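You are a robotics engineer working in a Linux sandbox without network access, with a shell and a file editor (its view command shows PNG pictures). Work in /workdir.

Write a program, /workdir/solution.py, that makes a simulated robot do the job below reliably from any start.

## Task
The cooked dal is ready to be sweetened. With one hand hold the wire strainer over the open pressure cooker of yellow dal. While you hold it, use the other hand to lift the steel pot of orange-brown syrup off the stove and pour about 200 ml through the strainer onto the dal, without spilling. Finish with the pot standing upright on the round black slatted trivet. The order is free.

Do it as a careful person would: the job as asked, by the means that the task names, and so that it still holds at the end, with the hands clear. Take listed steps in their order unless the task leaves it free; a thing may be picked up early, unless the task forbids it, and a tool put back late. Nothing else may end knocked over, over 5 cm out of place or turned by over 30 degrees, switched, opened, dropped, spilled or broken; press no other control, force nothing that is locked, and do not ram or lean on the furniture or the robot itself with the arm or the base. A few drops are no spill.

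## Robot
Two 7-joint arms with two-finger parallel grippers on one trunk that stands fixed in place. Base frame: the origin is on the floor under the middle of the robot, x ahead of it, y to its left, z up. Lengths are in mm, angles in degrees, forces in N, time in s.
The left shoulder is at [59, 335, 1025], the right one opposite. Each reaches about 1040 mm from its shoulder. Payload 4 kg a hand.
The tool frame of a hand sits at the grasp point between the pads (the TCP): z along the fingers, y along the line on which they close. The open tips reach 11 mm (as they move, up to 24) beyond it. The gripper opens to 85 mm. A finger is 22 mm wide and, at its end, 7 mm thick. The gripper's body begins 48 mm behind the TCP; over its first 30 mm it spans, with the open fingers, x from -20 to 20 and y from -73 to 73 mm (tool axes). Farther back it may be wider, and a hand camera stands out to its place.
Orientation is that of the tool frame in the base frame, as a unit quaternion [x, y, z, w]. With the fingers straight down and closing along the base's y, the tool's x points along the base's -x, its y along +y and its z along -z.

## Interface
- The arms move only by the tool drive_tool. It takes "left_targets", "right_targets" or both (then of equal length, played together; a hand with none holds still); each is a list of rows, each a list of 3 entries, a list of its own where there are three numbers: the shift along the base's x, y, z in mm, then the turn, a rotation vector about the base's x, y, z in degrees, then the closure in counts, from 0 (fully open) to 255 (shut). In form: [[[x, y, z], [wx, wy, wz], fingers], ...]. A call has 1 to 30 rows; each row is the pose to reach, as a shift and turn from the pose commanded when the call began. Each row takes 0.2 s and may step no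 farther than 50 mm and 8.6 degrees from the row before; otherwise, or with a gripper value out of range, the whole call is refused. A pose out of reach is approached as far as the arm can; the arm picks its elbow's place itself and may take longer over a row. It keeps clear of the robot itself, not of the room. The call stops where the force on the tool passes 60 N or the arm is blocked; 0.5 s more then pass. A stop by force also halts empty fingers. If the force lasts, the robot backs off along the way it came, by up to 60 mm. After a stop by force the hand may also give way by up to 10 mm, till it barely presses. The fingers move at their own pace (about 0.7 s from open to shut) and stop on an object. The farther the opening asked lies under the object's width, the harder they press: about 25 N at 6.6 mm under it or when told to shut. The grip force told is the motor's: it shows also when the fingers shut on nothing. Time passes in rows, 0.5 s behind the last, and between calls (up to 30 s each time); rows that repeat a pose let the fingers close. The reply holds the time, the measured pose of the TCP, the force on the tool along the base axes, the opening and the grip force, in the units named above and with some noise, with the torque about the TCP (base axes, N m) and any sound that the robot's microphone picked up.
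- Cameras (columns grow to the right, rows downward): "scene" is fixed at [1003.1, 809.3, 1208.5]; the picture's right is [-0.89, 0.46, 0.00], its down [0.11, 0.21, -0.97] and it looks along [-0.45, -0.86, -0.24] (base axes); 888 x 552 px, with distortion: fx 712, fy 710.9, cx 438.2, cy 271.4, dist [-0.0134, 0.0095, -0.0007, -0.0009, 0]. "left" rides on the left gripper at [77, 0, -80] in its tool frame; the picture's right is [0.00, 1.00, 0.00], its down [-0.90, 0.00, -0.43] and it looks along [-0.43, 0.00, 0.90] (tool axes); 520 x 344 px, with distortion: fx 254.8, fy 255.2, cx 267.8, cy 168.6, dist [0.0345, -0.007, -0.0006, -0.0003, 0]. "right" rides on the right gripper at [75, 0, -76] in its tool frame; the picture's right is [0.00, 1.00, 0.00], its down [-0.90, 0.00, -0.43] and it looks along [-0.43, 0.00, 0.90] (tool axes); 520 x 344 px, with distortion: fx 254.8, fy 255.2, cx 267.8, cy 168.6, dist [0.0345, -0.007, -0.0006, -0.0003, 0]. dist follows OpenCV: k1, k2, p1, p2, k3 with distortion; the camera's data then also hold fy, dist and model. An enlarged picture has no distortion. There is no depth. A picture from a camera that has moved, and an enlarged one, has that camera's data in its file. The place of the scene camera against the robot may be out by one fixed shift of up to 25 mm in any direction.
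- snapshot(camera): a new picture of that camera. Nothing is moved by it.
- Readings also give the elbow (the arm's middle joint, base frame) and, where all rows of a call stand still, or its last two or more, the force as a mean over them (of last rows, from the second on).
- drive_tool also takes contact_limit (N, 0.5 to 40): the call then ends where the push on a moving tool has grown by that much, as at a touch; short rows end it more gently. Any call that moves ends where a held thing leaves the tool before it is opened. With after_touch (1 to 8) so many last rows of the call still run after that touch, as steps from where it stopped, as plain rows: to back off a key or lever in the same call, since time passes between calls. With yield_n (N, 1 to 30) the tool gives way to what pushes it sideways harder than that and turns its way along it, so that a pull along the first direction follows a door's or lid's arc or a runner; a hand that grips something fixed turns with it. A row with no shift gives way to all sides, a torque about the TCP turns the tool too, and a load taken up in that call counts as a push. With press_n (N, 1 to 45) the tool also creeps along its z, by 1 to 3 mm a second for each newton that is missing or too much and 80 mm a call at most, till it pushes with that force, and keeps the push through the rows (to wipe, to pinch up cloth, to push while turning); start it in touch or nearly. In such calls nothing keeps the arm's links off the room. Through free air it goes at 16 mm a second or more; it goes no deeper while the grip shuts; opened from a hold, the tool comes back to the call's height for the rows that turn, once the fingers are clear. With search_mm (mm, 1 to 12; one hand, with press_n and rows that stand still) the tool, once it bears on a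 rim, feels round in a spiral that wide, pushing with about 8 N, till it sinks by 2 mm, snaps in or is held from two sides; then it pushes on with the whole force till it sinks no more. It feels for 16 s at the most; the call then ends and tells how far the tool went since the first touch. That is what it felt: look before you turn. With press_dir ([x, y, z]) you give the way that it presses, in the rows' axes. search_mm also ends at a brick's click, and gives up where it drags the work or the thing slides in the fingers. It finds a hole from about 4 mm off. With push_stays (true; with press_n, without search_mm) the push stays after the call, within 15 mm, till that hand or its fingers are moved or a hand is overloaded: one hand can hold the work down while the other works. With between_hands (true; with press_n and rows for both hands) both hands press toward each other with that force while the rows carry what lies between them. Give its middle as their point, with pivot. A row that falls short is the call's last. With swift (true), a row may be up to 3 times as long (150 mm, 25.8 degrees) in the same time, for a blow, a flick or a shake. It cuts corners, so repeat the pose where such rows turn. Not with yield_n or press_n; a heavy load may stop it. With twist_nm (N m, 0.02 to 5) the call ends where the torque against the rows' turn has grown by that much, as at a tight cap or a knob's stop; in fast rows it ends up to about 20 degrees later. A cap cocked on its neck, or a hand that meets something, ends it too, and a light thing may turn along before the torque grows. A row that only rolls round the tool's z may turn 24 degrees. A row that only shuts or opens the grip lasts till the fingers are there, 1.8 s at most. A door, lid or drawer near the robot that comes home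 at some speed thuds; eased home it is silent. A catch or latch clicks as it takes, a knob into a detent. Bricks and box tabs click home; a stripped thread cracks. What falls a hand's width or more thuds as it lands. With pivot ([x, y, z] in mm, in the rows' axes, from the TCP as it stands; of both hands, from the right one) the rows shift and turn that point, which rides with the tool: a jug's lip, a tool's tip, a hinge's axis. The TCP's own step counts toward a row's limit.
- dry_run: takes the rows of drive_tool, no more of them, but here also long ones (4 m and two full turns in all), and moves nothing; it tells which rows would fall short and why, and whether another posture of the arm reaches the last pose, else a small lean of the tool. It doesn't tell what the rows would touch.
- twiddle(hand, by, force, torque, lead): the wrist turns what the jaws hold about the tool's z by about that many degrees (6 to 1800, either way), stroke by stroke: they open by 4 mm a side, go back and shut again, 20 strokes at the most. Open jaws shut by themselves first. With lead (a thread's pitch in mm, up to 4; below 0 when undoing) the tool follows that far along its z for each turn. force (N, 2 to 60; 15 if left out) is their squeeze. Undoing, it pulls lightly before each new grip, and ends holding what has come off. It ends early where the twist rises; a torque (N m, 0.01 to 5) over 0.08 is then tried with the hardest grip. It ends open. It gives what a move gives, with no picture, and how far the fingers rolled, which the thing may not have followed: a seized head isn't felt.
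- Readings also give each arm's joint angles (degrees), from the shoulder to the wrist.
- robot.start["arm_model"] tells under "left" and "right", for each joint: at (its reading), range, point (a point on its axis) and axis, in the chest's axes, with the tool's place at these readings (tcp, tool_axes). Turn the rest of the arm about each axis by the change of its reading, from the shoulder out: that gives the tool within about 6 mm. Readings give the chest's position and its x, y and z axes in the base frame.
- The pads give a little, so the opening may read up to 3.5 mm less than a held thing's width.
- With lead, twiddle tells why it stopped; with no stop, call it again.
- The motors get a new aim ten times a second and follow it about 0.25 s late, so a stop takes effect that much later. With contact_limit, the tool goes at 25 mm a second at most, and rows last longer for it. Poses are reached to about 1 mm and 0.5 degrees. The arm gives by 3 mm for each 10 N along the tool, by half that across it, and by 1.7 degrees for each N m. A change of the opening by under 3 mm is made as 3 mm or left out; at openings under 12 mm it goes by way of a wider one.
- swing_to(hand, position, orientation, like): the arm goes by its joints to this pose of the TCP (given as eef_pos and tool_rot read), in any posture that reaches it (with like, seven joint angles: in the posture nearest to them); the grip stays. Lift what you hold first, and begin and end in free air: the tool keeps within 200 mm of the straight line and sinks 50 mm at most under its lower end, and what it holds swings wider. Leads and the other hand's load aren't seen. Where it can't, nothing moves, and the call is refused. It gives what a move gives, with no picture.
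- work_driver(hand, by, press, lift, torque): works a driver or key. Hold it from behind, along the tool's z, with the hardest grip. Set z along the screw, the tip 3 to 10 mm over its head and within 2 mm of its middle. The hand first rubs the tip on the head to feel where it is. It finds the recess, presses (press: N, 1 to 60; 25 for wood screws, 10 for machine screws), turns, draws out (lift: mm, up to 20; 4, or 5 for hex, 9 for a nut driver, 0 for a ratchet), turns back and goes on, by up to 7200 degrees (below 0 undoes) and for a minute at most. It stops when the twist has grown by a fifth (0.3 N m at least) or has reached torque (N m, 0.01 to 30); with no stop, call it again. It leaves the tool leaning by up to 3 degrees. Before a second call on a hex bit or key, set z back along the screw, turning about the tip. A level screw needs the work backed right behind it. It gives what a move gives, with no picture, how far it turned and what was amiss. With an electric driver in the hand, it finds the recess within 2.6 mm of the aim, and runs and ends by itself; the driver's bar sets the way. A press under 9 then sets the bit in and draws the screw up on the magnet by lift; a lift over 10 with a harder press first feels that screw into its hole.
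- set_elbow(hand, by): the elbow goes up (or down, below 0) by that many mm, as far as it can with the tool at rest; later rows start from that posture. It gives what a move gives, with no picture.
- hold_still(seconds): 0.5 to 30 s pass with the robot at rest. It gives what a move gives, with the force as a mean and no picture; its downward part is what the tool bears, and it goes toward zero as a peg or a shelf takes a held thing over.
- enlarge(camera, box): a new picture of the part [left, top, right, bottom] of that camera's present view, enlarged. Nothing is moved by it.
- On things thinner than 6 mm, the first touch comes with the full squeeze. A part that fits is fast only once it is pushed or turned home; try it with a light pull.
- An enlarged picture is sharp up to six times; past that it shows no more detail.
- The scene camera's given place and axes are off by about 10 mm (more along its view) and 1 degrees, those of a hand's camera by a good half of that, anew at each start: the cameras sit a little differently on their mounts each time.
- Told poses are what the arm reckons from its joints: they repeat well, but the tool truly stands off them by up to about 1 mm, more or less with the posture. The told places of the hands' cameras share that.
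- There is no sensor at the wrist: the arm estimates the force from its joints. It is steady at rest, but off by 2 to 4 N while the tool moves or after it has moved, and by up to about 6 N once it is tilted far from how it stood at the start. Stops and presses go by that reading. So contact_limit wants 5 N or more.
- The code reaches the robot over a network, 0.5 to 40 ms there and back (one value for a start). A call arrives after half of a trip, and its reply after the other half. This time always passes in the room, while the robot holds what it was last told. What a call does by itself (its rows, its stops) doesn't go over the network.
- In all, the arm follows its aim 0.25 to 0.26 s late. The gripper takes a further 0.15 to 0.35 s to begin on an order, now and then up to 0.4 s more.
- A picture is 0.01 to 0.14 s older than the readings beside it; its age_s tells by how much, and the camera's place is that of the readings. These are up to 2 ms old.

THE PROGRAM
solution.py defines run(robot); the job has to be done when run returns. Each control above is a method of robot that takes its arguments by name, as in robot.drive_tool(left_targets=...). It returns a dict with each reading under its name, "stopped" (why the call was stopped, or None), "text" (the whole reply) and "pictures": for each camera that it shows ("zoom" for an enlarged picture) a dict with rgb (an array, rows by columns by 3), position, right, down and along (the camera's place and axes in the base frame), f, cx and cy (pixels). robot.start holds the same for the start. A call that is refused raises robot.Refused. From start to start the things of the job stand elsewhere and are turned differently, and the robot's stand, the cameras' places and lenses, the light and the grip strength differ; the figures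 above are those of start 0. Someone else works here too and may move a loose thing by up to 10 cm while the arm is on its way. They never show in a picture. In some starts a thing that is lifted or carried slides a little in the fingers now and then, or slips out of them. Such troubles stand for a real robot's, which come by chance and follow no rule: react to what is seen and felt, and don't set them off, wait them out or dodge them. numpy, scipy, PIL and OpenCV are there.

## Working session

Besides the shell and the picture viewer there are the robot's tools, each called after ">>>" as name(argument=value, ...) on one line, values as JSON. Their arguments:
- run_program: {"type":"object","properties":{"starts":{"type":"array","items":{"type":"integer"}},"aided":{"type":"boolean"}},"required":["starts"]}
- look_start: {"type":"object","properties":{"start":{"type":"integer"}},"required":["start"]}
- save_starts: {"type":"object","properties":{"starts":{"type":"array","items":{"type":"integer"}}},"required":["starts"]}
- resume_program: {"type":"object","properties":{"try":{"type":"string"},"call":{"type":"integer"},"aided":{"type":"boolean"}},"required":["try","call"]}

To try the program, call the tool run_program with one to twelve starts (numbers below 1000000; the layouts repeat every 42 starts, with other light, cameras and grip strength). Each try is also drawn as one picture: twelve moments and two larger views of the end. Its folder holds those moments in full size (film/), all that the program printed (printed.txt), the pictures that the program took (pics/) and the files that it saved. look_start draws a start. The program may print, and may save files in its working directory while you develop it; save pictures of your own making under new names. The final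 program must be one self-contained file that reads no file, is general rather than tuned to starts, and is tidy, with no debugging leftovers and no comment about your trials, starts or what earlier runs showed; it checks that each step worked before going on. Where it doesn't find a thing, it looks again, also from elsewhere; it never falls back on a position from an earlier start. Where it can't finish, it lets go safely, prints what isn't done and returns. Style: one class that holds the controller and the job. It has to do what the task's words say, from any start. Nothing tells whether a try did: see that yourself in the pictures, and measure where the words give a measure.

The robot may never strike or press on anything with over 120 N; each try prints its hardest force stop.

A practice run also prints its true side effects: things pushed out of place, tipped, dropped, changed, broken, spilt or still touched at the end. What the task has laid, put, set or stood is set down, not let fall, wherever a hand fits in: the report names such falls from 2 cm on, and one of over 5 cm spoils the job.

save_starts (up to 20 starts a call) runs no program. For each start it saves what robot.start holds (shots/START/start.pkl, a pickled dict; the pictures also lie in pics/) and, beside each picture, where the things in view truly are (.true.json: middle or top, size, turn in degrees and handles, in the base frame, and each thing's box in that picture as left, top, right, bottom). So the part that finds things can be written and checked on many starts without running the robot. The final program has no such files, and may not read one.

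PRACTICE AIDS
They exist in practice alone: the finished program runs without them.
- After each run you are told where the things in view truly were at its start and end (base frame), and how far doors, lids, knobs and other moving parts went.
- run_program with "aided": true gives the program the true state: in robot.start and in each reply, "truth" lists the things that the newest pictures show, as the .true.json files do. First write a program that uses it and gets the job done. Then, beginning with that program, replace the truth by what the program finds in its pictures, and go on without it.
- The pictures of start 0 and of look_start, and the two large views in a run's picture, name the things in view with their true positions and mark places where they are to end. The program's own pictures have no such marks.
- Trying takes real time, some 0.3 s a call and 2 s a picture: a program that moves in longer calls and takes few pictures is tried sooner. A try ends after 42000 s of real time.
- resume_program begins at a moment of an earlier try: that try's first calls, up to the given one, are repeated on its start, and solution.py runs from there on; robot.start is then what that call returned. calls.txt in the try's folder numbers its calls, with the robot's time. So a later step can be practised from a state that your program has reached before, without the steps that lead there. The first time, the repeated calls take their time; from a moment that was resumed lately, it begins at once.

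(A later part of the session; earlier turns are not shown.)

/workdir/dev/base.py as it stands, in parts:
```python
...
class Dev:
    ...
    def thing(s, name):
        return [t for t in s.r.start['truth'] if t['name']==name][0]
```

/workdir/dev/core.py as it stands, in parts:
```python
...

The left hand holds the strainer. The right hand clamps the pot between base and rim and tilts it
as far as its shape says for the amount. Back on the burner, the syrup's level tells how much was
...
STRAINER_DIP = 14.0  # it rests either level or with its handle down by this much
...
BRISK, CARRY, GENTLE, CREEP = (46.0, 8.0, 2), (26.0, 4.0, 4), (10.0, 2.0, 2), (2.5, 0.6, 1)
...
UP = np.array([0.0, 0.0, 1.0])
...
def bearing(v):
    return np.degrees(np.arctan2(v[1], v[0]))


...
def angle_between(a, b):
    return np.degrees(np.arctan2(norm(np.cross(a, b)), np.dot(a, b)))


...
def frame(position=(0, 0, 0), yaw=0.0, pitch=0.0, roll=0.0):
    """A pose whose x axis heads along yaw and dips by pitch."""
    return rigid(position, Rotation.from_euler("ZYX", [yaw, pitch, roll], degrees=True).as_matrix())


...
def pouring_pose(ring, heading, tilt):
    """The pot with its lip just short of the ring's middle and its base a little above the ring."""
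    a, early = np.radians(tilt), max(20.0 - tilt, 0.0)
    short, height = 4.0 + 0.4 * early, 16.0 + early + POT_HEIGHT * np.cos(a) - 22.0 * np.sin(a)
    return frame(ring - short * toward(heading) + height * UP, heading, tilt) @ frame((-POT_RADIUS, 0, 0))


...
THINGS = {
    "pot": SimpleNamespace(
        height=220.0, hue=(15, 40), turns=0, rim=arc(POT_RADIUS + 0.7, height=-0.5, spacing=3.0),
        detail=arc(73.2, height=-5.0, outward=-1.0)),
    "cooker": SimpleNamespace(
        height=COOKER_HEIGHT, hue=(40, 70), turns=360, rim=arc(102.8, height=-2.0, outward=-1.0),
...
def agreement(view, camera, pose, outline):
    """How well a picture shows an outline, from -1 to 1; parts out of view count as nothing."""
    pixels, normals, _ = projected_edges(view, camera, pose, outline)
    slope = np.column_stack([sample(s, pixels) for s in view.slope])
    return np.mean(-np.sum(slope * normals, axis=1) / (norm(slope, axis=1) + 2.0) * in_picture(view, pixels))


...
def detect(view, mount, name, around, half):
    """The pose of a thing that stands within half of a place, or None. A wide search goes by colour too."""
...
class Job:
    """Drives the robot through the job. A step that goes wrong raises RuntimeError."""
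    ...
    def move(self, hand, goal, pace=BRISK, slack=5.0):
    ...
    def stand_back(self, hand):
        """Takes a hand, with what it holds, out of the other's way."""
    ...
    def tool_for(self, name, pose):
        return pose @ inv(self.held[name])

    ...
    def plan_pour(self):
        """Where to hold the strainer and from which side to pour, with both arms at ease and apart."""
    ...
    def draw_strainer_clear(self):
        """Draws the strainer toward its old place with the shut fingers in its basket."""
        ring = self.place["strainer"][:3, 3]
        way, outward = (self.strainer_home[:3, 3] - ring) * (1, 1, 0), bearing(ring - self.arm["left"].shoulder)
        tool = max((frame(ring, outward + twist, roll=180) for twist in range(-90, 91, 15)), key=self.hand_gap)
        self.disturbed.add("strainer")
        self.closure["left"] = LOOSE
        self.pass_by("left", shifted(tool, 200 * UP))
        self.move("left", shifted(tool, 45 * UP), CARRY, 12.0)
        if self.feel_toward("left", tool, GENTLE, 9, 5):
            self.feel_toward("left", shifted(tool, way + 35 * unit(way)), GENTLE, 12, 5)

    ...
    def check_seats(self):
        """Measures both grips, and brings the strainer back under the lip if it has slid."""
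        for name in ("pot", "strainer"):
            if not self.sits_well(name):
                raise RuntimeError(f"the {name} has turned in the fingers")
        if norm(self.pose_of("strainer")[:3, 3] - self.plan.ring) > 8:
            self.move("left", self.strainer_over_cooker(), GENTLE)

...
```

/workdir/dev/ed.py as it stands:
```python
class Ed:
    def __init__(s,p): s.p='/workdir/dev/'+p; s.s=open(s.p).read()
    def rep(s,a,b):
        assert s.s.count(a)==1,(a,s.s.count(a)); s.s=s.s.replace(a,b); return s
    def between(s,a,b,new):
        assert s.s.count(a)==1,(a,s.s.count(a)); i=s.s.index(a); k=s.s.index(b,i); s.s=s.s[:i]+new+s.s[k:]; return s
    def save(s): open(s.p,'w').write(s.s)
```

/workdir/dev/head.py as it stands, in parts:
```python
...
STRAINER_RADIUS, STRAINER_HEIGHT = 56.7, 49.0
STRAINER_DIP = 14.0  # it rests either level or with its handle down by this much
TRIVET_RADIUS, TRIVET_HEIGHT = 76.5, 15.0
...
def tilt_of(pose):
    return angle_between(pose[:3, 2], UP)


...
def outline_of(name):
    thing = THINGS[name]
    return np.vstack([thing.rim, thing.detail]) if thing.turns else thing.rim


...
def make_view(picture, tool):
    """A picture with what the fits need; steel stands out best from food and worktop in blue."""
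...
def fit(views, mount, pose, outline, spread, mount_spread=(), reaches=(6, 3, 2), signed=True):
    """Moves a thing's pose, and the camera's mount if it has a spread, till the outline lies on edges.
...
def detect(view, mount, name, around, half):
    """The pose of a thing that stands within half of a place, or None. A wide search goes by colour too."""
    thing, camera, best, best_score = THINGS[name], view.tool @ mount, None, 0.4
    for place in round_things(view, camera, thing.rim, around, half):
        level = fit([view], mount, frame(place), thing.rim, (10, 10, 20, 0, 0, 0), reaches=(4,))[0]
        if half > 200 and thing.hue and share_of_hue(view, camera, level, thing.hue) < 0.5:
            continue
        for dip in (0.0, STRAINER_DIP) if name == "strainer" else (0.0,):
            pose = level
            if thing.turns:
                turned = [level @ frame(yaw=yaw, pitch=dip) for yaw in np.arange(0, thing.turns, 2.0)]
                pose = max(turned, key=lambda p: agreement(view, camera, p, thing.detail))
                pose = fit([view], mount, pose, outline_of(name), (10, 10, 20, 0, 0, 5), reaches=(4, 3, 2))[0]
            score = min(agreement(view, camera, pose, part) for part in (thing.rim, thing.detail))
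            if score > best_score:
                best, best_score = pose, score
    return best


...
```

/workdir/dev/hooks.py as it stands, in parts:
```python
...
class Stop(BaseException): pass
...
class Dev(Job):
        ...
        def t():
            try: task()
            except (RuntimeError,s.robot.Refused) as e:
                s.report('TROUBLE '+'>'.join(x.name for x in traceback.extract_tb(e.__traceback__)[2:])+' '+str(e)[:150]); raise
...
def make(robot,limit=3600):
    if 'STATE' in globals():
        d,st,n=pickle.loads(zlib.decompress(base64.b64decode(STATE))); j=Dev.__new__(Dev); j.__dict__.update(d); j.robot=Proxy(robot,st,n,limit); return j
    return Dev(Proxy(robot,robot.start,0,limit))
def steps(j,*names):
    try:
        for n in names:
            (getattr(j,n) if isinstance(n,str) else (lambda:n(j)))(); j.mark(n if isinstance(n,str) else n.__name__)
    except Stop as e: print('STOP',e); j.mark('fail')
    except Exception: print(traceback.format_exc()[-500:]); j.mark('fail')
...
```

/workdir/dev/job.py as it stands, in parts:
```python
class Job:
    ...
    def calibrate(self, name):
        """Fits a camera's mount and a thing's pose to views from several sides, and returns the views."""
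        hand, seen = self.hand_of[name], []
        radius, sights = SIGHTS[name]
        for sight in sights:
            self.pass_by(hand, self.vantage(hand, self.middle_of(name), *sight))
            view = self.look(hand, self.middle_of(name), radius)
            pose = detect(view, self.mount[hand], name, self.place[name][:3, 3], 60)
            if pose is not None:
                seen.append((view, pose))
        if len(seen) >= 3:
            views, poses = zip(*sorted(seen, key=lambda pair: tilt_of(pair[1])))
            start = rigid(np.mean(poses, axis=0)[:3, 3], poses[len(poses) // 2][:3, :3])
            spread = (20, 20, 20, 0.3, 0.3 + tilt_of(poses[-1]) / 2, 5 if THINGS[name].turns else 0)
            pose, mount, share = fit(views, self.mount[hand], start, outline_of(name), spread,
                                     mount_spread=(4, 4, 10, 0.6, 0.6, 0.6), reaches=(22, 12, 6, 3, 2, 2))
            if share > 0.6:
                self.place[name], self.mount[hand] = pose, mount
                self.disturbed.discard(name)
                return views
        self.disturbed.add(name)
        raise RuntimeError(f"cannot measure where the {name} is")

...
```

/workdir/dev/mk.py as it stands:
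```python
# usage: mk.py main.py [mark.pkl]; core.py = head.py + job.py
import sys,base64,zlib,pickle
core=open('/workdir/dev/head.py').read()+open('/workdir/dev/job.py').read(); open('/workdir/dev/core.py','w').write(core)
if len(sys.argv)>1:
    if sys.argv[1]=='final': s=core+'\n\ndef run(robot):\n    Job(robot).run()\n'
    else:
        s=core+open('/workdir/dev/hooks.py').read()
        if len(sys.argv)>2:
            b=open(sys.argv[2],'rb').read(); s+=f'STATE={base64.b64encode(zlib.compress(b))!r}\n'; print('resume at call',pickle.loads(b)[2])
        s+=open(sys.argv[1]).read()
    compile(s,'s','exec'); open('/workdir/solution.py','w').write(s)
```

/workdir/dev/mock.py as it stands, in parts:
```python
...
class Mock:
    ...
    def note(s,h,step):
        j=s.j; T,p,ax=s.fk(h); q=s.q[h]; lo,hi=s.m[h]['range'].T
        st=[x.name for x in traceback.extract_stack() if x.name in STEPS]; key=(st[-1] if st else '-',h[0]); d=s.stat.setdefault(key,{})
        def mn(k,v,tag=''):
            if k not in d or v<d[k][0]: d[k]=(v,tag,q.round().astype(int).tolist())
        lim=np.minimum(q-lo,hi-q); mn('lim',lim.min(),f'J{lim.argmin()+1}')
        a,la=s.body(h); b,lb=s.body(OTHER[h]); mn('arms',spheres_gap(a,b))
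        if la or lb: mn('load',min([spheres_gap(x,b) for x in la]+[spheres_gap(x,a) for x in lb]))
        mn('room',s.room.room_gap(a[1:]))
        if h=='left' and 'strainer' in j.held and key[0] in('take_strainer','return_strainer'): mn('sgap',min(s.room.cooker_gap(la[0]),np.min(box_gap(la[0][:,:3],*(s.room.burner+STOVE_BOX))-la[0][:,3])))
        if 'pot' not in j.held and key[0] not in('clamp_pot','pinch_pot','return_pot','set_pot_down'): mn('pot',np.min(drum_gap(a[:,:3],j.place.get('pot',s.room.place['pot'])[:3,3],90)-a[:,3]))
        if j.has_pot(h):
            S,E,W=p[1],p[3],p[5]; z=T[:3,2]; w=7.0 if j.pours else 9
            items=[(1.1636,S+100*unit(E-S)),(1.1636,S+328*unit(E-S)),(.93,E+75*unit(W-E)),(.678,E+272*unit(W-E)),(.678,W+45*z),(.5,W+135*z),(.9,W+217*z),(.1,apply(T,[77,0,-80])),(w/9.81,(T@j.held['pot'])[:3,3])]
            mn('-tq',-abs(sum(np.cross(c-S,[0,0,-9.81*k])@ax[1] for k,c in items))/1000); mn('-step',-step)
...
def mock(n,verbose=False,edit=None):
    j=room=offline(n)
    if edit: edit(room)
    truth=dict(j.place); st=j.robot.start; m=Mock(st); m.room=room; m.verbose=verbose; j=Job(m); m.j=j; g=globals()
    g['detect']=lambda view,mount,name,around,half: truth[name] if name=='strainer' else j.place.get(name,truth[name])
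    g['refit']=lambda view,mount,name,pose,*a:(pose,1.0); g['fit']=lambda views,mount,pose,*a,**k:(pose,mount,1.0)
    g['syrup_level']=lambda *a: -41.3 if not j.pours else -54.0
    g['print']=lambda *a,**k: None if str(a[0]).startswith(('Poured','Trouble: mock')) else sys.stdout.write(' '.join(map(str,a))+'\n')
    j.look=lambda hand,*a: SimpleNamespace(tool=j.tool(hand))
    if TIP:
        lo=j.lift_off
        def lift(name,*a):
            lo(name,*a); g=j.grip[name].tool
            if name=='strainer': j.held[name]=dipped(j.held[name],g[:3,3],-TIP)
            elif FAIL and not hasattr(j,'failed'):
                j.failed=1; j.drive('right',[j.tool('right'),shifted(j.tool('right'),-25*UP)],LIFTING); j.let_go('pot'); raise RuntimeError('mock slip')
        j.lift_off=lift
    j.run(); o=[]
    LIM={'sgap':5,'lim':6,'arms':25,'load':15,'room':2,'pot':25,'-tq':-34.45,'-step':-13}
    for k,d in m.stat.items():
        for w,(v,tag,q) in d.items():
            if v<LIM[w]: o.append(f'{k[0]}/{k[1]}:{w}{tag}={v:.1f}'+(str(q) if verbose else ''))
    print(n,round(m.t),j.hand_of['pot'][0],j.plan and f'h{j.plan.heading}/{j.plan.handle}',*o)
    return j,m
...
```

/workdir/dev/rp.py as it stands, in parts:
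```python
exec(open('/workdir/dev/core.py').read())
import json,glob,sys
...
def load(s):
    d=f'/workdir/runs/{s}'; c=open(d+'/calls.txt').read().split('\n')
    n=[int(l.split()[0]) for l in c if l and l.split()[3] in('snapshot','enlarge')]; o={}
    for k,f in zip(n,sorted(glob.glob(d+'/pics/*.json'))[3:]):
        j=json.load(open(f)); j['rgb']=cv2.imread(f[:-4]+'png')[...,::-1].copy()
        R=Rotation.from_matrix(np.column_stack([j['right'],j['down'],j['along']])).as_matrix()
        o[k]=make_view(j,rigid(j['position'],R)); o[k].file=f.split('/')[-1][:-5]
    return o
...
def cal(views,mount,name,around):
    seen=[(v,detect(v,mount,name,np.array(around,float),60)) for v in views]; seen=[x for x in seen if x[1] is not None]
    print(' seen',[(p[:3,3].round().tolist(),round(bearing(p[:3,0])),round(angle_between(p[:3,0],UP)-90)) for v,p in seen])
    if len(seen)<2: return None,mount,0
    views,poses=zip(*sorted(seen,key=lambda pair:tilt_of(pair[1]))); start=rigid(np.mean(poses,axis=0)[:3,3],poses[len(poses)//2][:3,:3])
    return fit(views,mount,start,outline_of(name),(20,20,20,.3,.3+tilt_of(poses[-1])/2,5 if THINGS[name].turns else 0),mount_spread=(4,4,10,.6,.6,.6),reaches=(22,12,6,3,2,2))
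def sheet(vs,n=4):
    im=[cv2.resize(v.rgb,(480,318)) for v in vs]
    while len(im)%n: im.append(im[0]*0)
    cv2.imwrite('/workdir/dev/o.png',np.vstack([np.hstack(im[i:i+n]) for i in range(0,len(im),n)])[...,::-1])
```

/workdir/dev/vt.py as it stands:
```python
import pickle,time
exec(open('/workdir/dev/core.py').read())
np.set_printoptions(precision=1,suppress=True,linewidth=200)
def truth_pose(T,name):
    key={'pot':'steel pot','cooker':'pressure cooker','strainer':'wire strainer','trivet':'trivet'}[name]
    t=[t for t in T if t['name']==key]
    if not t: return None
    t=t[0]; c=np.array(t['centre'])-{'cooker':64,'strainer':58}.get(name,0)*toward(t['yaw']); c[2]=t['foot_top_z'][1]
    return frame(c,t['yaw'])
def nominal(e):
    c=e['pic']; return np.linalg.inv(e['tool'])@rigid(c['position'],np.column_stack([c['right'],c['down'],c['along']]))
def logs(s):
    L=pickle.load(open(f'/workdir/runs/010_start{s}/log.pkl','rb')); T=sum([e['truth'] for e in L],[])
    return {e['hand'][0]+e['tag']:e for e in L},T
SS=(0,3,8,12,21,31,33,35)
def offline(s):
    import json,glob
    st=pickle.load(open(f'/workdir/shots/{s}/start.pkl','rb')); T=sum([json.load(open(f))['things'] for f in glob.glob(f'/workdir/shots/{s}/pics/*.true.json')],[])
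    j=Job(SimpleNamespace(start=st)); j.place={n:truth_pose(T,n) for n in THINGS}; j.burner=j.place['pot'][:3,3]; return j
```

```bash
cd /workdir; sed -i "s/key\[0\] in('take_strainer','return_strainer'): mn('sgap'/key[0] in('take_strainer','return_strainer') and T[2,3]<925: mn('sgap'/; s/LIM={'sgap':5/LIM={'sgap':-1/" dev/mock.py; cat > /tmp/p1.py <<'E'
exec(open('/workdir/dev/rp.py').read().replace("exec(open('/workdir/dev/core.py').read())","exec(open('/workdir/dev/core.py').read().replace('(0.0, STRAINER_DIP)','(0.0, STRAINER_DIP,-15.,-28.)'))"))
V=load('028_start990'); print(list(V))
M=np.eye(4)
for k in (52,54,56,59,61):
    p=detect(V[k],M,'strainer',np.array([400,60,849.]),200 if k==52 else 80)
    print(k,None if p is None else (p[:3,3],round(bearing(p[:3,0])),round(angle_between(p[:3,0],UP)-90),[round(agreement(V[k],V[k].tool,p,x),2) for x in (THINGS['strainer'].rim,THINGS['strainer'].detail)]))
sheet([V[k] for k in (52,54,56,59,61)],3)
E
python3 /tmp/p1.py
```

```text
[3, 5, 8, 11, 13, 15, 17, 20, 22, 24, 27, 29, 32, 36, 39, 42, 52, 54, 56, 59, 61, 64, 66, 68, 70, 72, 74, 76, 78, 80, 82, 84, 86, 88, 90, 92, 94, 96, 98, 100, 102, 104, 106, 108, 110, 112, 114, 116, 118, 120, 122, 124, 126, 128, 130, 132, 134, 136, 138, 140, 142, 144, 146, 148, 150, 152, 154, 156, 158, 160, 162, 165, 168, 172, 174, 175, 177, 179, 180, 188]
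52 (array([414.2,  79.4, 858.7]), -104, -28, [np.float64(0.93), np.float64(0.56)])
54 (array([411.2,  77.3, 849.4]), -105, -15, [np.float64(0.7), np.float64(0.42)])
56 None
59 (array([409.3,  83.5, 855.4]), -105, -15, [np.float64(0.93), np.float64(0.81)])
61 (array([409. ,  88.5, 847.2]), -103, -15, [np.float64(0.85), np.float64(0.74)])
```

View /workdir/dev/o.png

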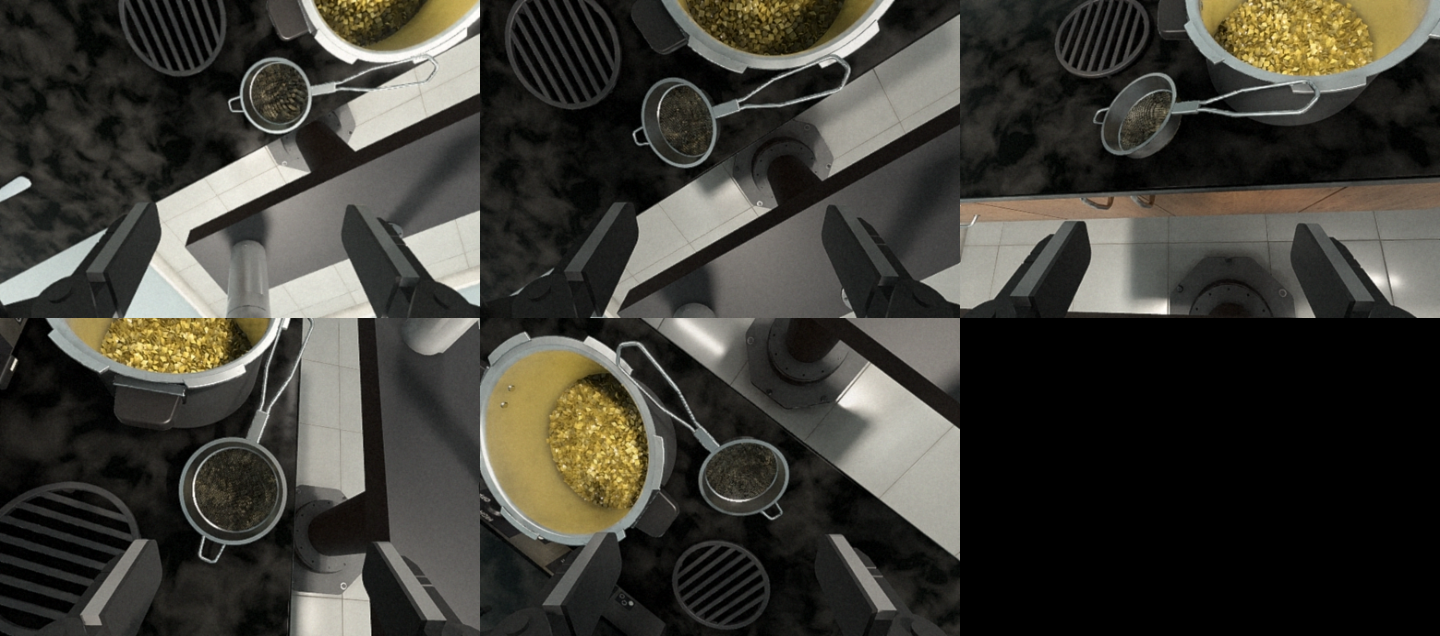

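```bash
cd /workdir/dev; python3 - <<'E'
from ed import Ed
h=Ed('head.py')
h.rep('STRAINER_DIP = 14.0  # it rests either level or with its handle down by this much','STRAINER_DIPS = (0.0, 14.0, -19.0)  # it rests level, with its handle down, or with it propped on something')
h.rep('for dip in (0.0, STRAINER_DIP) if name','for dip in STRAINER_DIPS if name')
h.rep('''                pose = fit([view], mount, pose, outline_of(name), (10, 10, 20, 0, 0, 5), reaches=(4, 3, 2))[0]
            score = min(agreement(view, camera, pose, part) for part in (thing.rim, thing.detail))
''','''                spread, reaches = ((10, 10, 20, 6, 4, 5), (7, 4, 2)) if dip < 0 else ((10, 10, 20, 0, 0, 5), (4, 3, 2))
                pose = fit([view], mount, pose, outline_of(name), spread, reaches=reaches)[0]
            score = min(agreement(view, camera, pose, part) for part in (thing.rim, thing.detail)) - 0.15 * (dip < 0)
''').save()
j=Ed('job.py')
j.rep('''            spread = (20, 20, 20, 0.3, 0.3 + tilt_of(poses[-1]) / 2, 5 if THINGS[name].turns else 0)
''','''            propped, rocking = start[2, 0] > 0.1, 0.3 + tilt_of(poses[-1]) / 2
            spread = (20, 20, 20, rocking if propped else 0.3, rocking, 5 if THINGS[name].turns else 0)
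''').save()
E
cd ..; python3 dev/mk.py; cat > /tmp/p1.py <<'E'
exec(open('/workdir/dev/rp.py').read().replace("(20,20,20,.3,.3+","(20,20,20,10 if start[2,0]>.1 else .3,.3+"))
V=load('028_start990')
M=np.eye(4)
def sh(p): return None if p is None else (p[:3,3],Rotation.from_matrix(p[:3,:3]).as_euler('ZYX',degrees=True))
for k in (52,54,56,59,61):
    p=detect(V[k],M,'strainer',np.array([400,60,849.]),200 if k==52 else 80)
    print(k,sh(p),p is not None and [round(float(agreement(V[k],V[k].tool,p,x)),2) for x in (THINGS['strainer'].rim,THINGS['strainer'].detail)])
for g in ((54,56,59,61),(66,68,70,72)):
    p,m,s=cal([V[k] for k in g],M,'strainer',[410,80,850]); print(sh(p),m[:3,3],s)
E
python3 /tmp/p1.py; cat > /tmp/p2.py <<'E'
exec(open('/workdir/dev/vt.py').read())
import glob,sys
fs=sorted(glob.glob('/workdir/runs/02[2-6]*/v*_l_calibrate.pkl'))[int(sys.argv[1])::2][:90]; n=0;bad=0
for f in fs:
    e=pickle.load(open(f,'rb'))
    if e['hand_of']['pot']=='left': continue
    v=make_view(e['pic'],e['tool']); p=detect(v,e['mount'],'strainer',e['place']['strainer'][:3,3],60); n+=1
    if p is None or p[2,0]>0.02 or abs(p[2,1])>0.01: bad+=1; print(f[13:],None if p is None else Rotation.from_matrix(p[:3,:3]).as_euler('ZYX',degrees=True),[t['tilt'] for t in e['truth'] if t['name']=='wire strainer'])
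print(n,bad)
E
time (timeout 200 python3 /tmp/p2.py 0 & timeout 200 python3 /tmp/p2.py 1; wait)
```

```text
52 (array([410.7,  74.5, 853.5]), array([-109.2,    0. ,    0. ])) [0.73, 0.5]
54 (array([413.3,  80.6, 852.4]), array([-104.6,  -23.2,   -3.9])) [0.93, 0.79]
56 (array([415. ,  80.5, 852.9]), array([-104.5,  -23.3,   -3.7])) [0.88, 0.83]
59 (array([409.8,  84.2, 854.8]), array([-104.7,  -19.2,   -0.9])) [0.93, 0.75]
61 (array([409. ,  89. , 853.4]), array([-104.5,  -21.8,   -3.9])) [0.91, 0.82]
 seen [([413.0, 81.0, 852.0], -105, -23), ([415.0, 81.0, 853.0], -104, -23), ([410.0, 84.0, 855.0], -105, -19), ([409.0, 89.0, 853.0], -105, -22)]
(array([414.2,  86.1, 850.6]), array([-104.8,  -23.4,   -3.8])) [-2.   2.2  4.2] 0.9363057324840764
 seen [([424.0, 86.0, 895.0], -110, 0), ([410.0, 81.0, 853.0], -105, -22), ([412.0, 81.0, 851.0], -105, -22), ([426.0, 87.0, 896.0], -111, 0)]
(array([414.3,  83.8, 850.6]), array([-104.9,  -24. ,   -4. ])) [-0.8  0.9  5.6] 0.8280254777070064
90 0
/023_start34/v056_l_calibrate.pkl None [22]
/023_start34/v079_l_calibrate.pkl None [22]
/023_start34/v102_l_calibrate.pkl None [22]
/023_start34/v125_l_calibrate.pkl None [22]
/023_start34/v148_l_calibrate.pkl None [22]
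/023_start34/v171_l_calibrate.pkl None [22]
/023_start34/v194_l_calibrate.pkl None [22]
/023_start34/v217_l_calibrate.pkl None [22]
/023_start34/v240_l_calibrate.pkl None [22]
/023_start34/v265_l_calibrate.pkl None [22]
/023_start34/v290_l_calibrate.pkl None [22]
90 11
real	1m3.573s
user	2m4.433s
sys	0m0.403s
```

```bash
cd /workdir/dev; python3 - <<'E'
from ed import Ed
j=Ed('job.py')
j.rep('''        ring = self.place["strainer"][:3, 3]
        way, outward''','''        ring = self.place["strainer"][:3, 3] - 8 * UP
        way, outward''').save()
E
cd ..; python3 dev/mk.py; awk 'length>120' dev/core.py; cat > /tmp/t2.py <<'E'
exec(open('/workdir/dev/mock.py').read().split("if __name__")[0])
_l=Job.line_up
def lu(s):
    if not hasattr(s,'failed'):
        s.failed=1; s.plan_pour(); s.stand_back('right'); del s.held['pot']; s.place['pot']=frame(s.place['cooker'][:3,3]+(60,-80,74)); raise RuntimeError('mock slip')
    _l(s)
Job.line_up=lu
for n in sys.argv[1:]: mock(int(n))
E
(python3 /tmp/t2.py 28 2 14 0 3 & python3 /tmp/t2.py 8 12 20 39 41; wait) 2>&1 | cut -c1-300; (FAIL=1 G=19 python3 dev/mock.py 0 2 8 14 27 39 & TIP=18 python3 dev/mock.py 1 3 6 10 22 33 34 41; wait) 2>&1 | cut -c1-300
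```

```text
Trouble: the pot stood off the burner, where no finger fits under it.
8 283 r h50/110 return_pot/r:-tq=-35.2
Trouble: the pot stood off the burner, where no finger fits under it.
12 290 l h50/100
Trouble: the pot stood off the burner, where no finger fits under it.
20 285 r h50/100
Trouble: the pot stood off the burner, where no finger fits under it.
39 306 l h60/100 return_pot/r:-tq=-36.4
Trouble: the pot stood off the burner, where no finger fits under it.
41 297 l h60/60 survey/r:limJ6=2.2 return_pot/r:-tq=-35.0
Trouble: the pot stood off the burner, where no finger fits under it.
28 300 l h70/110 return_pot/r:-tq=-35.9 pour/r:load=13.1
Trouble: the pot stood off the burner, where no finger fits under it.
2 296 r h70/80
Trouble: the pot stood off the burner, where no finger fits under it.
14 298 l h80/80
Trouble: the pot stood off the burner, where no finger fits under it.
0 305 l h60/100 return_pot/r:-tq=-36.4
Trouble: the pot stood off the burner, where no finger fits under it.
3 296 r h40/90
0 226 l h60/100 line_up/r:limJ6=3.6
2 218 r h70/80
8 205 r h50/110
14 221 l h80/80
27 219 l h80/80 line_up/r:limJ6=4.5
39 228 l h60/100 line_up/r:limJ6=3.1
1 203 l h60/90
3 209 r h40/80
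6 199 l h70/70 survey/l:limJ7=4.0
10 204 l h60/80
22 200 r h60/80
33 236 r h50/90
34 210 r h40/80 return_strainer/l:limJ4=5.1
41 218 l h70/70 survey/r:limJ6=2.2
```

```bash
cd /workdir; cat > dev/r17.py <<'E'
def dry(s):
    s.check_seats()
    s.move("right", s.tool_for("pot", pouring_pose(s.plan.ring, s.plan.heading, 0)), CARRY)
    s.check_seats(); s.stand_back('right')
    s.gauged, s.pours = False, s.pours + 1
Dev.pour=dry
_g=Dev.gauge
def g2(s):
    if s.pours: raise Stop('dry done')
    _g(s)
Dev.gauge=g2
def run(robot):
    j=make(robot,780); steps(j,'run'); 1/0
E
python3 dev/mk.py dev/r17.py; (FAIL=1 TIP=1 python3 dev/mock.py 0 2 8 & FAIL=1 TIP=1 python3 dev/mock.py 14 27 37; wait) 2>&1 | cut -c1-300
```

```text
14 268 l h70/70
27 265 l h80/80
37 251 r h70/80
0 273 l h60/100
2 265 r h70/80
8 253 r h50/110
```

>>> run_program(starts=[34,39,81,101,658,874,990,41,24,3], aided=true)

```text
start 34: the program crashed; ended at 138 s after 73 calls; force stops 0; side effects: strainer was pushed out of place; syrup pot is still touched; strainer is still touched; picture: runs/031_start34/film.png
truly, at the start (base frame, mm): wire strainer middle [484.0, 20.0, 824.0], turned 135.0 degrees; steel pot middle [869.0, 0.0, 982.0], turned -90.0 degrees; pressure cooker middle [560.0, -377.0, 858.0], turned -86.0 degrees; trivet middle [635.0, 302.0, 808.0], turned -155.0 degrees
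truly, at the end (base frame, mm): wire strainer middle [556.0, -257.0, 919.0], turned 91.0 degrees; steel pot middle [416.0, -439.0, 1103.0], turned -58.0 degrees; pressure cooker middle [560.0, -377.0, 858.0], turned -86.0 degrees; trivet middle [635.0, 302.0, 808.0], turned -155.0 degrees; rear burner knob middle [720.0, -225.0, 855.0], turned to 0.0 degrees (shut 0.0, open 170.0); right burner knob middle [720.0, -390.0, 855.0], turned to 0.0 degrees (shut 0.0, open 170.0); left burner knob middle [720.0, -60.0, 855.0], turned to 0.0 degrees (shut 0.0, open 170.0); burner head middle [869.0, -450.0, 918.0], turned -90.0 degrees; pan support middle [869.0, -450.0, 924.0], turned -90.0 degrees; burner head middle [869.0, 0.0, 918.0], turned -90.0 degrees; pan support middle [871.0, -3.0, 924.0], turned -90.0 degrees; burner head middle [975.0, -225.0, 918.0], turned -90.0 degrees; pan support middle [975.0, -226.0, 924.0], turned -90.0 degrees
truly, parts that move: rear burner knob turns from 0 (shut) to 170 (open) degrees: 0 at the start, 0 to 0 on the way, 0 at the end; right burner knob turns from 0 (shut) to 170 (open) degrees: 0 at the start, 0 to 0 on the way, 0 at the end; left burner knob turns from 0 (shut) to 170 (open) degrees: 0 at the start, 0 to 0 on the way, 0 at the end; tongs arm turns from 0 (shut) to 32 (open) degrees: 9 at the start, 9 to 9 on the way, 9 at the end
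STOP watchdog
Traceback (most recent call last):
  File "solution.py", line 1513, in run
    j=make(robot,780); steps(j,'run'); 1/0
                                       ~^~
ZeroDivisionError: division by zero

start 39: the program crashed; ended at 175 s after 94 calls; force stops 0; side effects: strainer was pushed out of place; syrup pot is still touched; strainer is still touched; picture: runs/031_start39/film.png
truly, at the start (base frame, mm): wire strainer middle [510.0, 132.0, 824.0], turned -90.0 degrees; steel pot middle [919.0, 50.0, 982.0], turned -90.0 degrees; pressure cooker middle [604.0, -306.0, 858.0], turned -89.0 degrees; trivet middle [681.0, 381.0, 808.0], turned -21.0 degrees
truly, at the end (base frame, mm): wire strainer middle [592.0, -185.0, 919.0], turned 100.0 degrees; steel pot middle [552.0, -334.0, 1090.0], turned -37.0 degrees; pressure cooker middle [604.0, -306.0, 858.0], turned -89.0 degrees; trivet middle [681.0, 381.0, 808.0], turned -21.0 degrees; rear burner knob middle [770.0, -175.0, 855.0], turned to 0.0 degrees (shut 0.0, open 170.0); left burner knob middle [770.0, -10.0, 855.0], turned to 0.0 degrees (shut 0.0, open 170.0); right burner knob middle [770.0, -340.0, 855.0], turned to 0.0 degrees (shut 0.0, open 170.0); burner head middle [919.0, 50.0, 918.0], turned -90.0 degrees; pan support middle [921.0, 47.0, 924.0], turned -90.0 degrees; burner head middle [919.0, -400.0, 918.0], turned -90.0 degrees; pan support middle [919.0, -400.0, 924.0], turned -90.0 degrees; burner head middle [1025.0, -175.0, 918.0], turned -90.0 degrees; pan support middle [1025.0, -176.0, 924.0], turned -90.0 degrees
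truly, parts that move: left burner knob turns from 0 (shut) to 170 (open) degrees: 0 at the start, 0 to 0 on the way, 0 at the end; rear burner knob turns from 0 (shut) to 170 (open) degrees: 0 at the start, 0 to 0 on the way, 0 at the end; right burner knob turns from 0 (shut) to 170 (open) degrees: 0 at the start, 0 to 0 on the way, 0 at the end; tongs arm turns from 0 (shut) to 32 (open) degrees: 9 at the start, 9 to 9 on the way, 9 at the end
Trouble: the strainer was not between the fingers.
STOP watchdog
Traceback (most recent call last):
  File "solution.py", line 1513, in run
    j=make(robot,780); steps(j,'run'); 1/0
                                       ~^~
ZeroDivisionError: division by zero

start 81: the program crashed; ended at 309 s after 162 calls; force stops 0; side effects: syrup pot is still touched; picture: runs/031_start81/film.png
truly, at the start (base frame, mm): wire strainer middle [510.0, 132.0, 824.0], turned -90.0 degrees; steel pot middle [919.0, 50.0, 982.0], turned -90.0 degrees; pressure cooker middle [604.0, -305.0, 858.0], turned -89.0 degrees; trivet middle [681.0, 381.0, 808.0], turned -21.0 degrees
truly, at the end (base frame, mm): wire strainer middle [511.0, 133.0, 824.0], turned -90.0 degrees; steel pot middle [911.0, 44.0, 983.0], turned -90.0 degrees; pressure cooker middle [604.0, -305.0, 858.0], turned -89.0 degrees; trivet middle [681.0, 381.0, 808.0], turned -21.0 degrees; burner head middle [919.0, 50.0, 918.0], turned -90.0 degrees; pan support middle [921.0, 47.0, 924.0], turned -90.0 degrees; left burner knob middle [770.0, -10.0, 855.0], turned to 0.0 degrees (shut 0.0, open 170.0); rear burner knob middle [770.0, -175.0, 855.0], turned to 0.0 degrees (shut 0.0, open 170.0); burner head middle [1025.0, -175.0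, 918.0], turned -90.0 degrees; pan support middle [1025.0, -176.0, 924.0], turned -90.0 degrees; pot tongs middle [864.0, 317.0, 805.0], turned -82.0 degrees; tongs arm middle [883.0, 305.0, 807.0], turned to 9.0 degrees (shut 0.0, open 32.0); right burner knob middle [770.0, -340.0, 855.0], turned to 0.0 degrees (shut 0.0, open 170.0)
truly, parts that move: left burner knob turns from 0 (shut) to 170 (open) degrees: 0 at the start, 0 to 0 on the way, 0 at the end; rear burner knob turns from 0 (shut) to 170 (open) degrees: 0 at the start, 0 to 0 on the way, 0 at the end; right burner knob turns from 0 (shut) to 170 (open) degrees: 0 at the start, 0 to 0 on the way, 0 at the end; tongs arm turns from 0 (shut) to 32 (open) degrees: 9 at the start, 9 to 9 on the way, 9 at the end
Trouble: cannot measure where the pot is.
Trouble: the strainer was not between the fingers.
Trouble: the pot did not follow the fingers.
STOP watchdog
Traceback (most recent call last):
  File "solution.py", line 1513, in run
    j=make(robot,780); steps(j,'run'); 1/0
                                       ~^~
ZeroDivisionError: division by zero

start 101: the program crashed; ended at 228 s after 124 calls; force stops 0; side effects: none; picture: runs/031_start101/film.png
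truly, at the start (base frame, mm): wire strainer middle [463.0, 221.0, 824.0], turned 90.0 degrees; steel pot middle [869.0, 0.0, 982.0], turned -90.0 degrees; pressure cooker middle [534.0, -158.0, 858.0], turned 97.0 degrees; trivet middle [636.0, 297.0, 808.0], turned 61.0 degrees; rear burner knob middle [720.0, -225.0, 855.0], turned to 0.0 degrees (shut 0.0, open 170.0); left burner knob middle [720.0, -60.0, 855.0], turned to 0.0 degrees (shut 0.0, open 170.0)
truly, at the end (base frame, mm): wire strainer middle [464.0, 219.0, 824.0], turned 89.0 degrees; steel pot middle [859.0, -6.0, 982.0], turned -92.0 degrees; pressure cooker middle [534.0, -158.0, 858.0], turned 97.0 degrees; trivet middle [636.0, 297.0, 808.0], turned 61.0 degrees; serving spoon middle [551.0, 647.0, 810.0], turned -91.0 degrees
truly, parts that move: rear burner knob turns from 0 (shut) to 170 (open) degrees: 0 at the start, 0 to 0 on the way, 0 at the end; left burner knob turns from 0 (shut) to 170 (open) degrees: 0 at the start, 0 to 0 on the way, 0 at the end; right burner knob turns from 0 (shut) to 170 (open) degrees: 0 at the start, 0 to 0 on the way, 0 at the end; tongs arm turns from 0 (shut) to 32 (open) degrees: 9 at the start, 9 to 9 on the way, 9 at the end
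Trouble: the strainer slipped out of the fingers.
STOP dry done
Traceback (most recent call last):
  File "solution.py", line 1513, in run
    j=make(robot,780); steps(j,'run'); 1/0
                                       ~^~
ZeroDivisionError: division by zero

start 658: the program crashed; ended at 280 s after 146 calls; force stops 0; side effects: none; picture: runs/031_start658/film.png
truly, at the start (base frame, mm): wire strainer middle [510.0, 82.0, 824.0], turned -90.0 degrees; steel pot middle [919.0, 0.0, 982.0], turned -90.0 degrees; pressure cooker middle [600.0, -214.0, 858.0], turned -90.0 degrees; trivet middle [676.0, 214.0, 808.0], turned -177.0 degrees; rear burner knob middle [770.0, -225.0, 855.0], turned to 0.0 degrees (shut 0.0, open 170.0); left burner knob middle [770.0, -60.0, 855.0], turned to 0.0 degrees (shut 0.0, open 170.0)
truly, at the end (base frame, mm): wire strainer middle [512.0, 81.0, 824.0], turned -89.0 degrees; steel pot middle [909.0, -5.0, 982.0], turned -92.0 degrees; pressure cooker middle [600.0, -214.0, 858.0], turned -90.0 degrees; trivet middle [676.0, 214.0, 808.0], turned -177.0 degrees; right burner knob middle [770.0, -390.0, 855.0], turned to 0.0 degrees (shut 0.0, open 170.0)
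truly, parts that move: rear burner knob turns from 0 (shut) to 170 (open) degrees: 0 at the start, 0 to 0 on the way, 0 at the end; left burner knob turns from 0 (shut) to 170 (open) degrees: 0 at the start, 0 to 0 on the way, 0 at the end; right burner knob turns from 0 (shut) to 170 (open) degrees: 0 at the start, 0 to 0 on the way, 0 at the end; tongs arm turns from 0 (shut) to 32 (open) degrees: 9 at the start, 9 to 9 on the way, 9 at the end
Trouble: the strainer slipped out of the fingers.
Trouble: the strainer was not between the fingers.
STOP dry done
Traceback (most recent call last):
  File "solution.py", line 1513, in run
    j=make(robot,780); steps(j,'run'); 1/0
                                       ~^~
ZeroDivisionError: division by zero

start 874: the program crashed; ended at 302 s after 156 calls; force stops 0; side effects: none; picture: runs/031_start874/film.png
truly, at the start (base frame, mm): wire strainer middle [484.0, 20.0, 824.0], turned 135.0 degrees; steel pot middle [869.0, 0.0, 982.0], turned -90.0 degrees; pressure cooker middle [560.0, -377.0, 858.0], turned -86.0 degrees; trivet middle [635.0, 302.0, 808.0], turned -155.0 degrees; rear burner knob middle [720.0, -225.0, 855.0], turned to 0.0 degrees (shut 0.0, open 170.0); left burner knob middle [720.0, -60.0, 855.0], turned to 0.0 degrees (shut 0.0, open 170.0)
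truly, at the end (base frame, mm): wire strainer middle [484.0, 21.0, 824.0], turned 135.0 degrees; steel pot middle [860.0, -6.0, 982.0], turned -91.0 degrees; pressure cooker middle [560.0, -377.0, 858.0], turned -86.0 degrees; trivet middle [635.0, 302.0, 808.0], turned -155.0 degrees; right burner knob middle [720.0, -390.0, 855.0], turned to 0.0 degrees (shut 0.0, open 170.0); rear burner knob middle [720.0, -225.0, 855.0], turned to 0.0 degrees (shut 0.0, open 170.0)
truly, parts that move: rear burner knob turns from 0 (shut) to 170 (open) degrees: 0 at the start, 0 to 0 on the way, 0 at the end; left burner knob turns from 0 (shut) to 170 (open) degrees: 0 at the start, 0 to 0 on the way, 0 at the end; right burner knob turns from 0 (shut) to 170 (open) degrees: 0 at the start, 0 to 0 on the way, 0 at the end; tongs arm turns from 0 (shut) to 32 (open) degrees: 9 at the start, 9 to 9 on the way, 9 at the end; right vessel cupboard door turns from 0 (shut) to 108 (open) degrees: 0 at the start, 0 to 0 on the way, 0 at the end
Trouble: the strainer was not between the fingers.
Trouble: the strainer did not lie as before.
Trouble: the strainer has turned in the fingers.
STOP dry done
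Traceback (most recent call last):
  File "solution.py", line 1513, in run
    j=make(robot,780); steps(j,'run'); 1/0
                                       ~^~
ZeroDivisionError: division by zero

start 990: the program crashed; ended at 201 s after 102 calls; force stops 0; side effects: none; picture: runs/031_start990/film.png
truly, at the start (base frame, mm): wire strainer middle [410.0, 132.0, 824.0], turned -90.0 degrees; steel pot middle [819.0, 50.0, 982.0], turned -90.0 degrees; pressure cooker middle [500.0, -164.0, 858.0], turned -90.0 degrees; trivet middle [577.0, 162.0, 808.0], turned 169.0 degrees
truly, at the end (base frame, mm): wire strainer middle [408.0, 127.0, 824.0], turned -91.0 degrees; steel pot middle [810.0, 43.0, 982.0], turned -83.0 degrees; pressure cooker middle [500.0, -164.0, 858.0], turned -90.0 degrees; trivet middle [577.0, 162.0, 808.0], turned 169.0 degrees; right burner knob middle [670.0, -340.0, 855.0], turned to 0.0 degrees (shut 0.0, open 170.0); pan support middle [819.0, -400.0, 924.0], turned -90.0 degrees; serving spoon middle [501.0, 697.0, 810.0], turned -91.0 degrees; rear burner knob middle [670.0, -175.0, 855.0], turned to 0.0 degrees (shut 0.0, open 170.0)
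truly, parts that move: rear burner knob turns from 0 (shut) to 170 (open) degrees: 0 at the start, 0 to 0 on the way, 0 at the end; right burner knob turns from 0 (shut) to 170 (open) degrees: 0 at the start, 0 to 0 on the way, 0 at the end; left burner knob turns from 0 (shut) to 170 (open) degrees: 0 at the start, 0 to 0 on the way, 0 at the end; tongs arm turns from 0 (shut) to 32 (open) degrees: 9 at the start, 9 to 9 on the way, 9 at the end
STOP dry done
Traceback (most recent call last):
  File "solution.py", line 1513, in run
    j=make(robot,780); steps(j,'run'); 1/0
                                       ~^~
ZeroDivisionError: division by zero

start 41: the program crashed; ended at 143 s after 75 calls; force stops 0; side effects: strainer was pushed out of place; syrup pot is still touched; strainer is still touched; picture: runs/031_start41/film.png
truly, at the start (base frame, mm): wire strainer middle [460.0, 132.0, 824.0], turned -90.0 degrees; steel pot middle [869.0, 50.0, 982.0], turned -90.0 degrees; pressure cooker middle [550.0, -164.0, 858.0], turned -90.0 degrees; trivet middle [470.0, 397.0, 808.0], turned -96.0 degrees
truly, at the end (base frame, mm): wire strainer middle [565.0, -44.0, 1037.0], turned 70.0 degrees; steel pot middle [489.0, -270.0, 1091.0], turned -25.0 degrees; pressure cooker middle [550.0, -164.0, 858.0], turned -90.0 degrees; trivet middle [470.0, 397.0, 808.0], turned -96.0 degrees; left burner knob middle [720.0, -10.0, 855.0], turned to 0.0 degrees (shut 0.0, open 170.0); rear burner knob middle [720.0, -175.0, 855.0], turned to 0.0 degrees (shut 0.0, open 170.0); right burner knob middle [720.0, -340.0, 855.0], turned to 0.0 degrees (shut 0.0, open 170.0); burner head middle [869.0, 50.0, 918.0], turned -90.0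 degrees; pan support middle [871.0, 47.0, 924.0], turned -90.0 degrees; burner head middle [869.0, -400.0, 918.0], turned -90.0 degrees; pan support middle [869.0, -400.0, 924.0], turned -90.0 degrees
truly, parts that move: rear burner knob turns from 0 (shut) to 170 (open) degrees: 0 at the start, 0 to 0 on the way, 0 at the end; right burner knob turns from 0 (shut) to 170 (open) degrees: 0 at the start, 0 to 0 on the way, 0 at the end; left burner knob turns from 0 (shut) to 170 (open) degrees: 0 at the start, 0 to 0 on the way, 0 at the end; tongs arm turns from 0 (shut) to 32 (open) degrees: 9 at the start, 9 to 9 on the way, 9 at the end
STOP watchdog
Traceback (most recent call last):
  File "solution.py", line 1513, in run
    j=make(robot,780); steps(j,'run'); 1/0
                                       ~^~
ZeroDivisionError: division by zero

start 24: the program crashed; ended at 143 s after 77 calls; force stops 0; side effects: strainer was pushed out of place; syrup pot is still touched; strainer is still touched; picture: runs/031_start24/film.png
truly, at the start (base frame, mm): wire strainer middle [410.0, 132.0, 824.0], turned -90.0 degrees; steel pot middle [819.0, 50.0, 982.0], turned -90.0 degrees; pressure cooker middle [500.0, -164.0, 858.0], turned -90.0 degrees; trivet middle [577.0, 162.0, 808.0], turned 169.0 degrees; left burner knob middle [670.0, -10.0, 855.0], turned to 0.0 degrees (shut 0.0, open 170.0); rear burner knob middle [670.0, -175.0, 855.0], turned to 0.0 degrees (shut 0.0, open 170.0)
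truly, at the end (base frame, mm): wire strainer middle [492.0, 121.0, 1037.0], turned -10.0 degrees; steel pot middle [439.0, -275.0, 1103.0], turned -27.0 degrees; pressure cooker middle [500.0, -164.0, 858.0], turned -90.0 degrees; trivet middle [577.0, 162.0, 808.0], turned 169.0 degrees; left burner knob middle [670.0, -10.0, 855.0], turned to 0.0 degrees (shut 0.0, open 170.0); right burner knob middle [670.0, -340.0, 855.0], turned to 0.0 degrees (shut 0.0, open 170.0); burner head middle [819.0, 50.0, 918.0], turned -90.0 degrees; pan support middle [820.0, 48.0, 924.0], turned -90.0 degrees; rear burner knob middle [670.0, -175.0, 855.0], turned to 0.0 degrees (shut 0.0, open 170.0); pot tongs middle [764.0, 317.0, 805.0], turned -82.0 degrees; tongs arm middle [783.0, 305.0, 807.0], turned to 9.0 degrees (shut 0.0, open 32.0); burner head middle [819.0, -400.0, 918.0], turned -90.0 degrees; pan support middle [819.0, -400.0, 924.0], turned -90.0 degrees
truly, parts that move: left burner knob turns from 0 (shut) to 170 (open) degrees: 0 at the start, 0 to 0 on the way, 0 at the end; rear burner knob turns from 0 (shut) to 170 (open) degrees: 0 at the start, 0 to 0 on the way, 0 at the end; right burner knob turns from 0 (shut) to 170 (open) degrees: 0 at the start, 0 to 0 on the way, 0 at the end; tongs arm turns from 0 (shut) to 32 (open) degrees: 9 at the start, 9 to 9 on the way, 9 at the end
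STOP watchdog
Traceback (most recent call last):
  File "solution.py", line 1513, in run
    j=make(robot,780); steps(j,'run'); 1/0
                                       ~^~
ZeroDivisionError: division by zero

start 3: the program crashed; ended at 187 s after 100 calls; force stops 0; side effects: none; picture: runs/031_start3/film.png
truly, at the start (base frame, mm): wire strainer middle [478.0, 280.0, 824.0], turned 4.0 degrees; steel pot middle [819.0, -50.0, 982.0], turned -90.0 degrees; pressure cooker middle [463.0, -452.0, 858.0], turned -92.0 degrees; trivet middle [588.0, 87.0, 808.0], turned -2.0 degrees; rear burner knob middle [670.0, -275.0, 855.0], turned to 0.0 degrees (shut 0.0, open 170.0); left burner knob middle [670.0, -110.0, 855.0], turned to 0.0 degrees (shut 0.0, open 170.0)
truly, at the end (base frame, mm): wire strainer middle [476.0, 281.0, 824.0], turned 4.0 degrees; steel pot middle [809.0, -55.0, 982.0], turned -92.0 degrees; pressure cooker middle [463.0, -452.0, 858.0], turned -92.0 degrees; trivet middle [588.0, 87.0, 808.0], turned -2.0 degrees; serving spoon middle [501.0, 597.0, 810.0], turned -91.0 degrees; burner head middle [819.0, -500.0, 918.0], turned -90.0 degrees; pan support middle [819.0, -500.0, 924.0], turned -90.0 degrees
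truly, parts that move: rear burner knob turns from 0 (shut) to 170 (open) degrees: 0 at the start, 0 to 0 on the way, 0 at the end; left burner knob turns from 0 (shut) to 170 (open) degrees: 0 at the start, 0 to 0 on the way, 0 at the end; right burner knob turns from 0 (shut) to 170 (open) degrees: 0 at the start, 0 to 0 on the way, 0 at the end; tongs arm turns from 0 (shut) to 32 (open) degrees: 9 at the start, 9 to 9 on the way, 9 at the end
STOP dry done
Traceback (most recent call last):
  File "solution.py", line 1513, in run
    j=make(robot,780); steps(j,'run'); 1/0
                                       ~^~
ZeroDivisionError: division by zero
```

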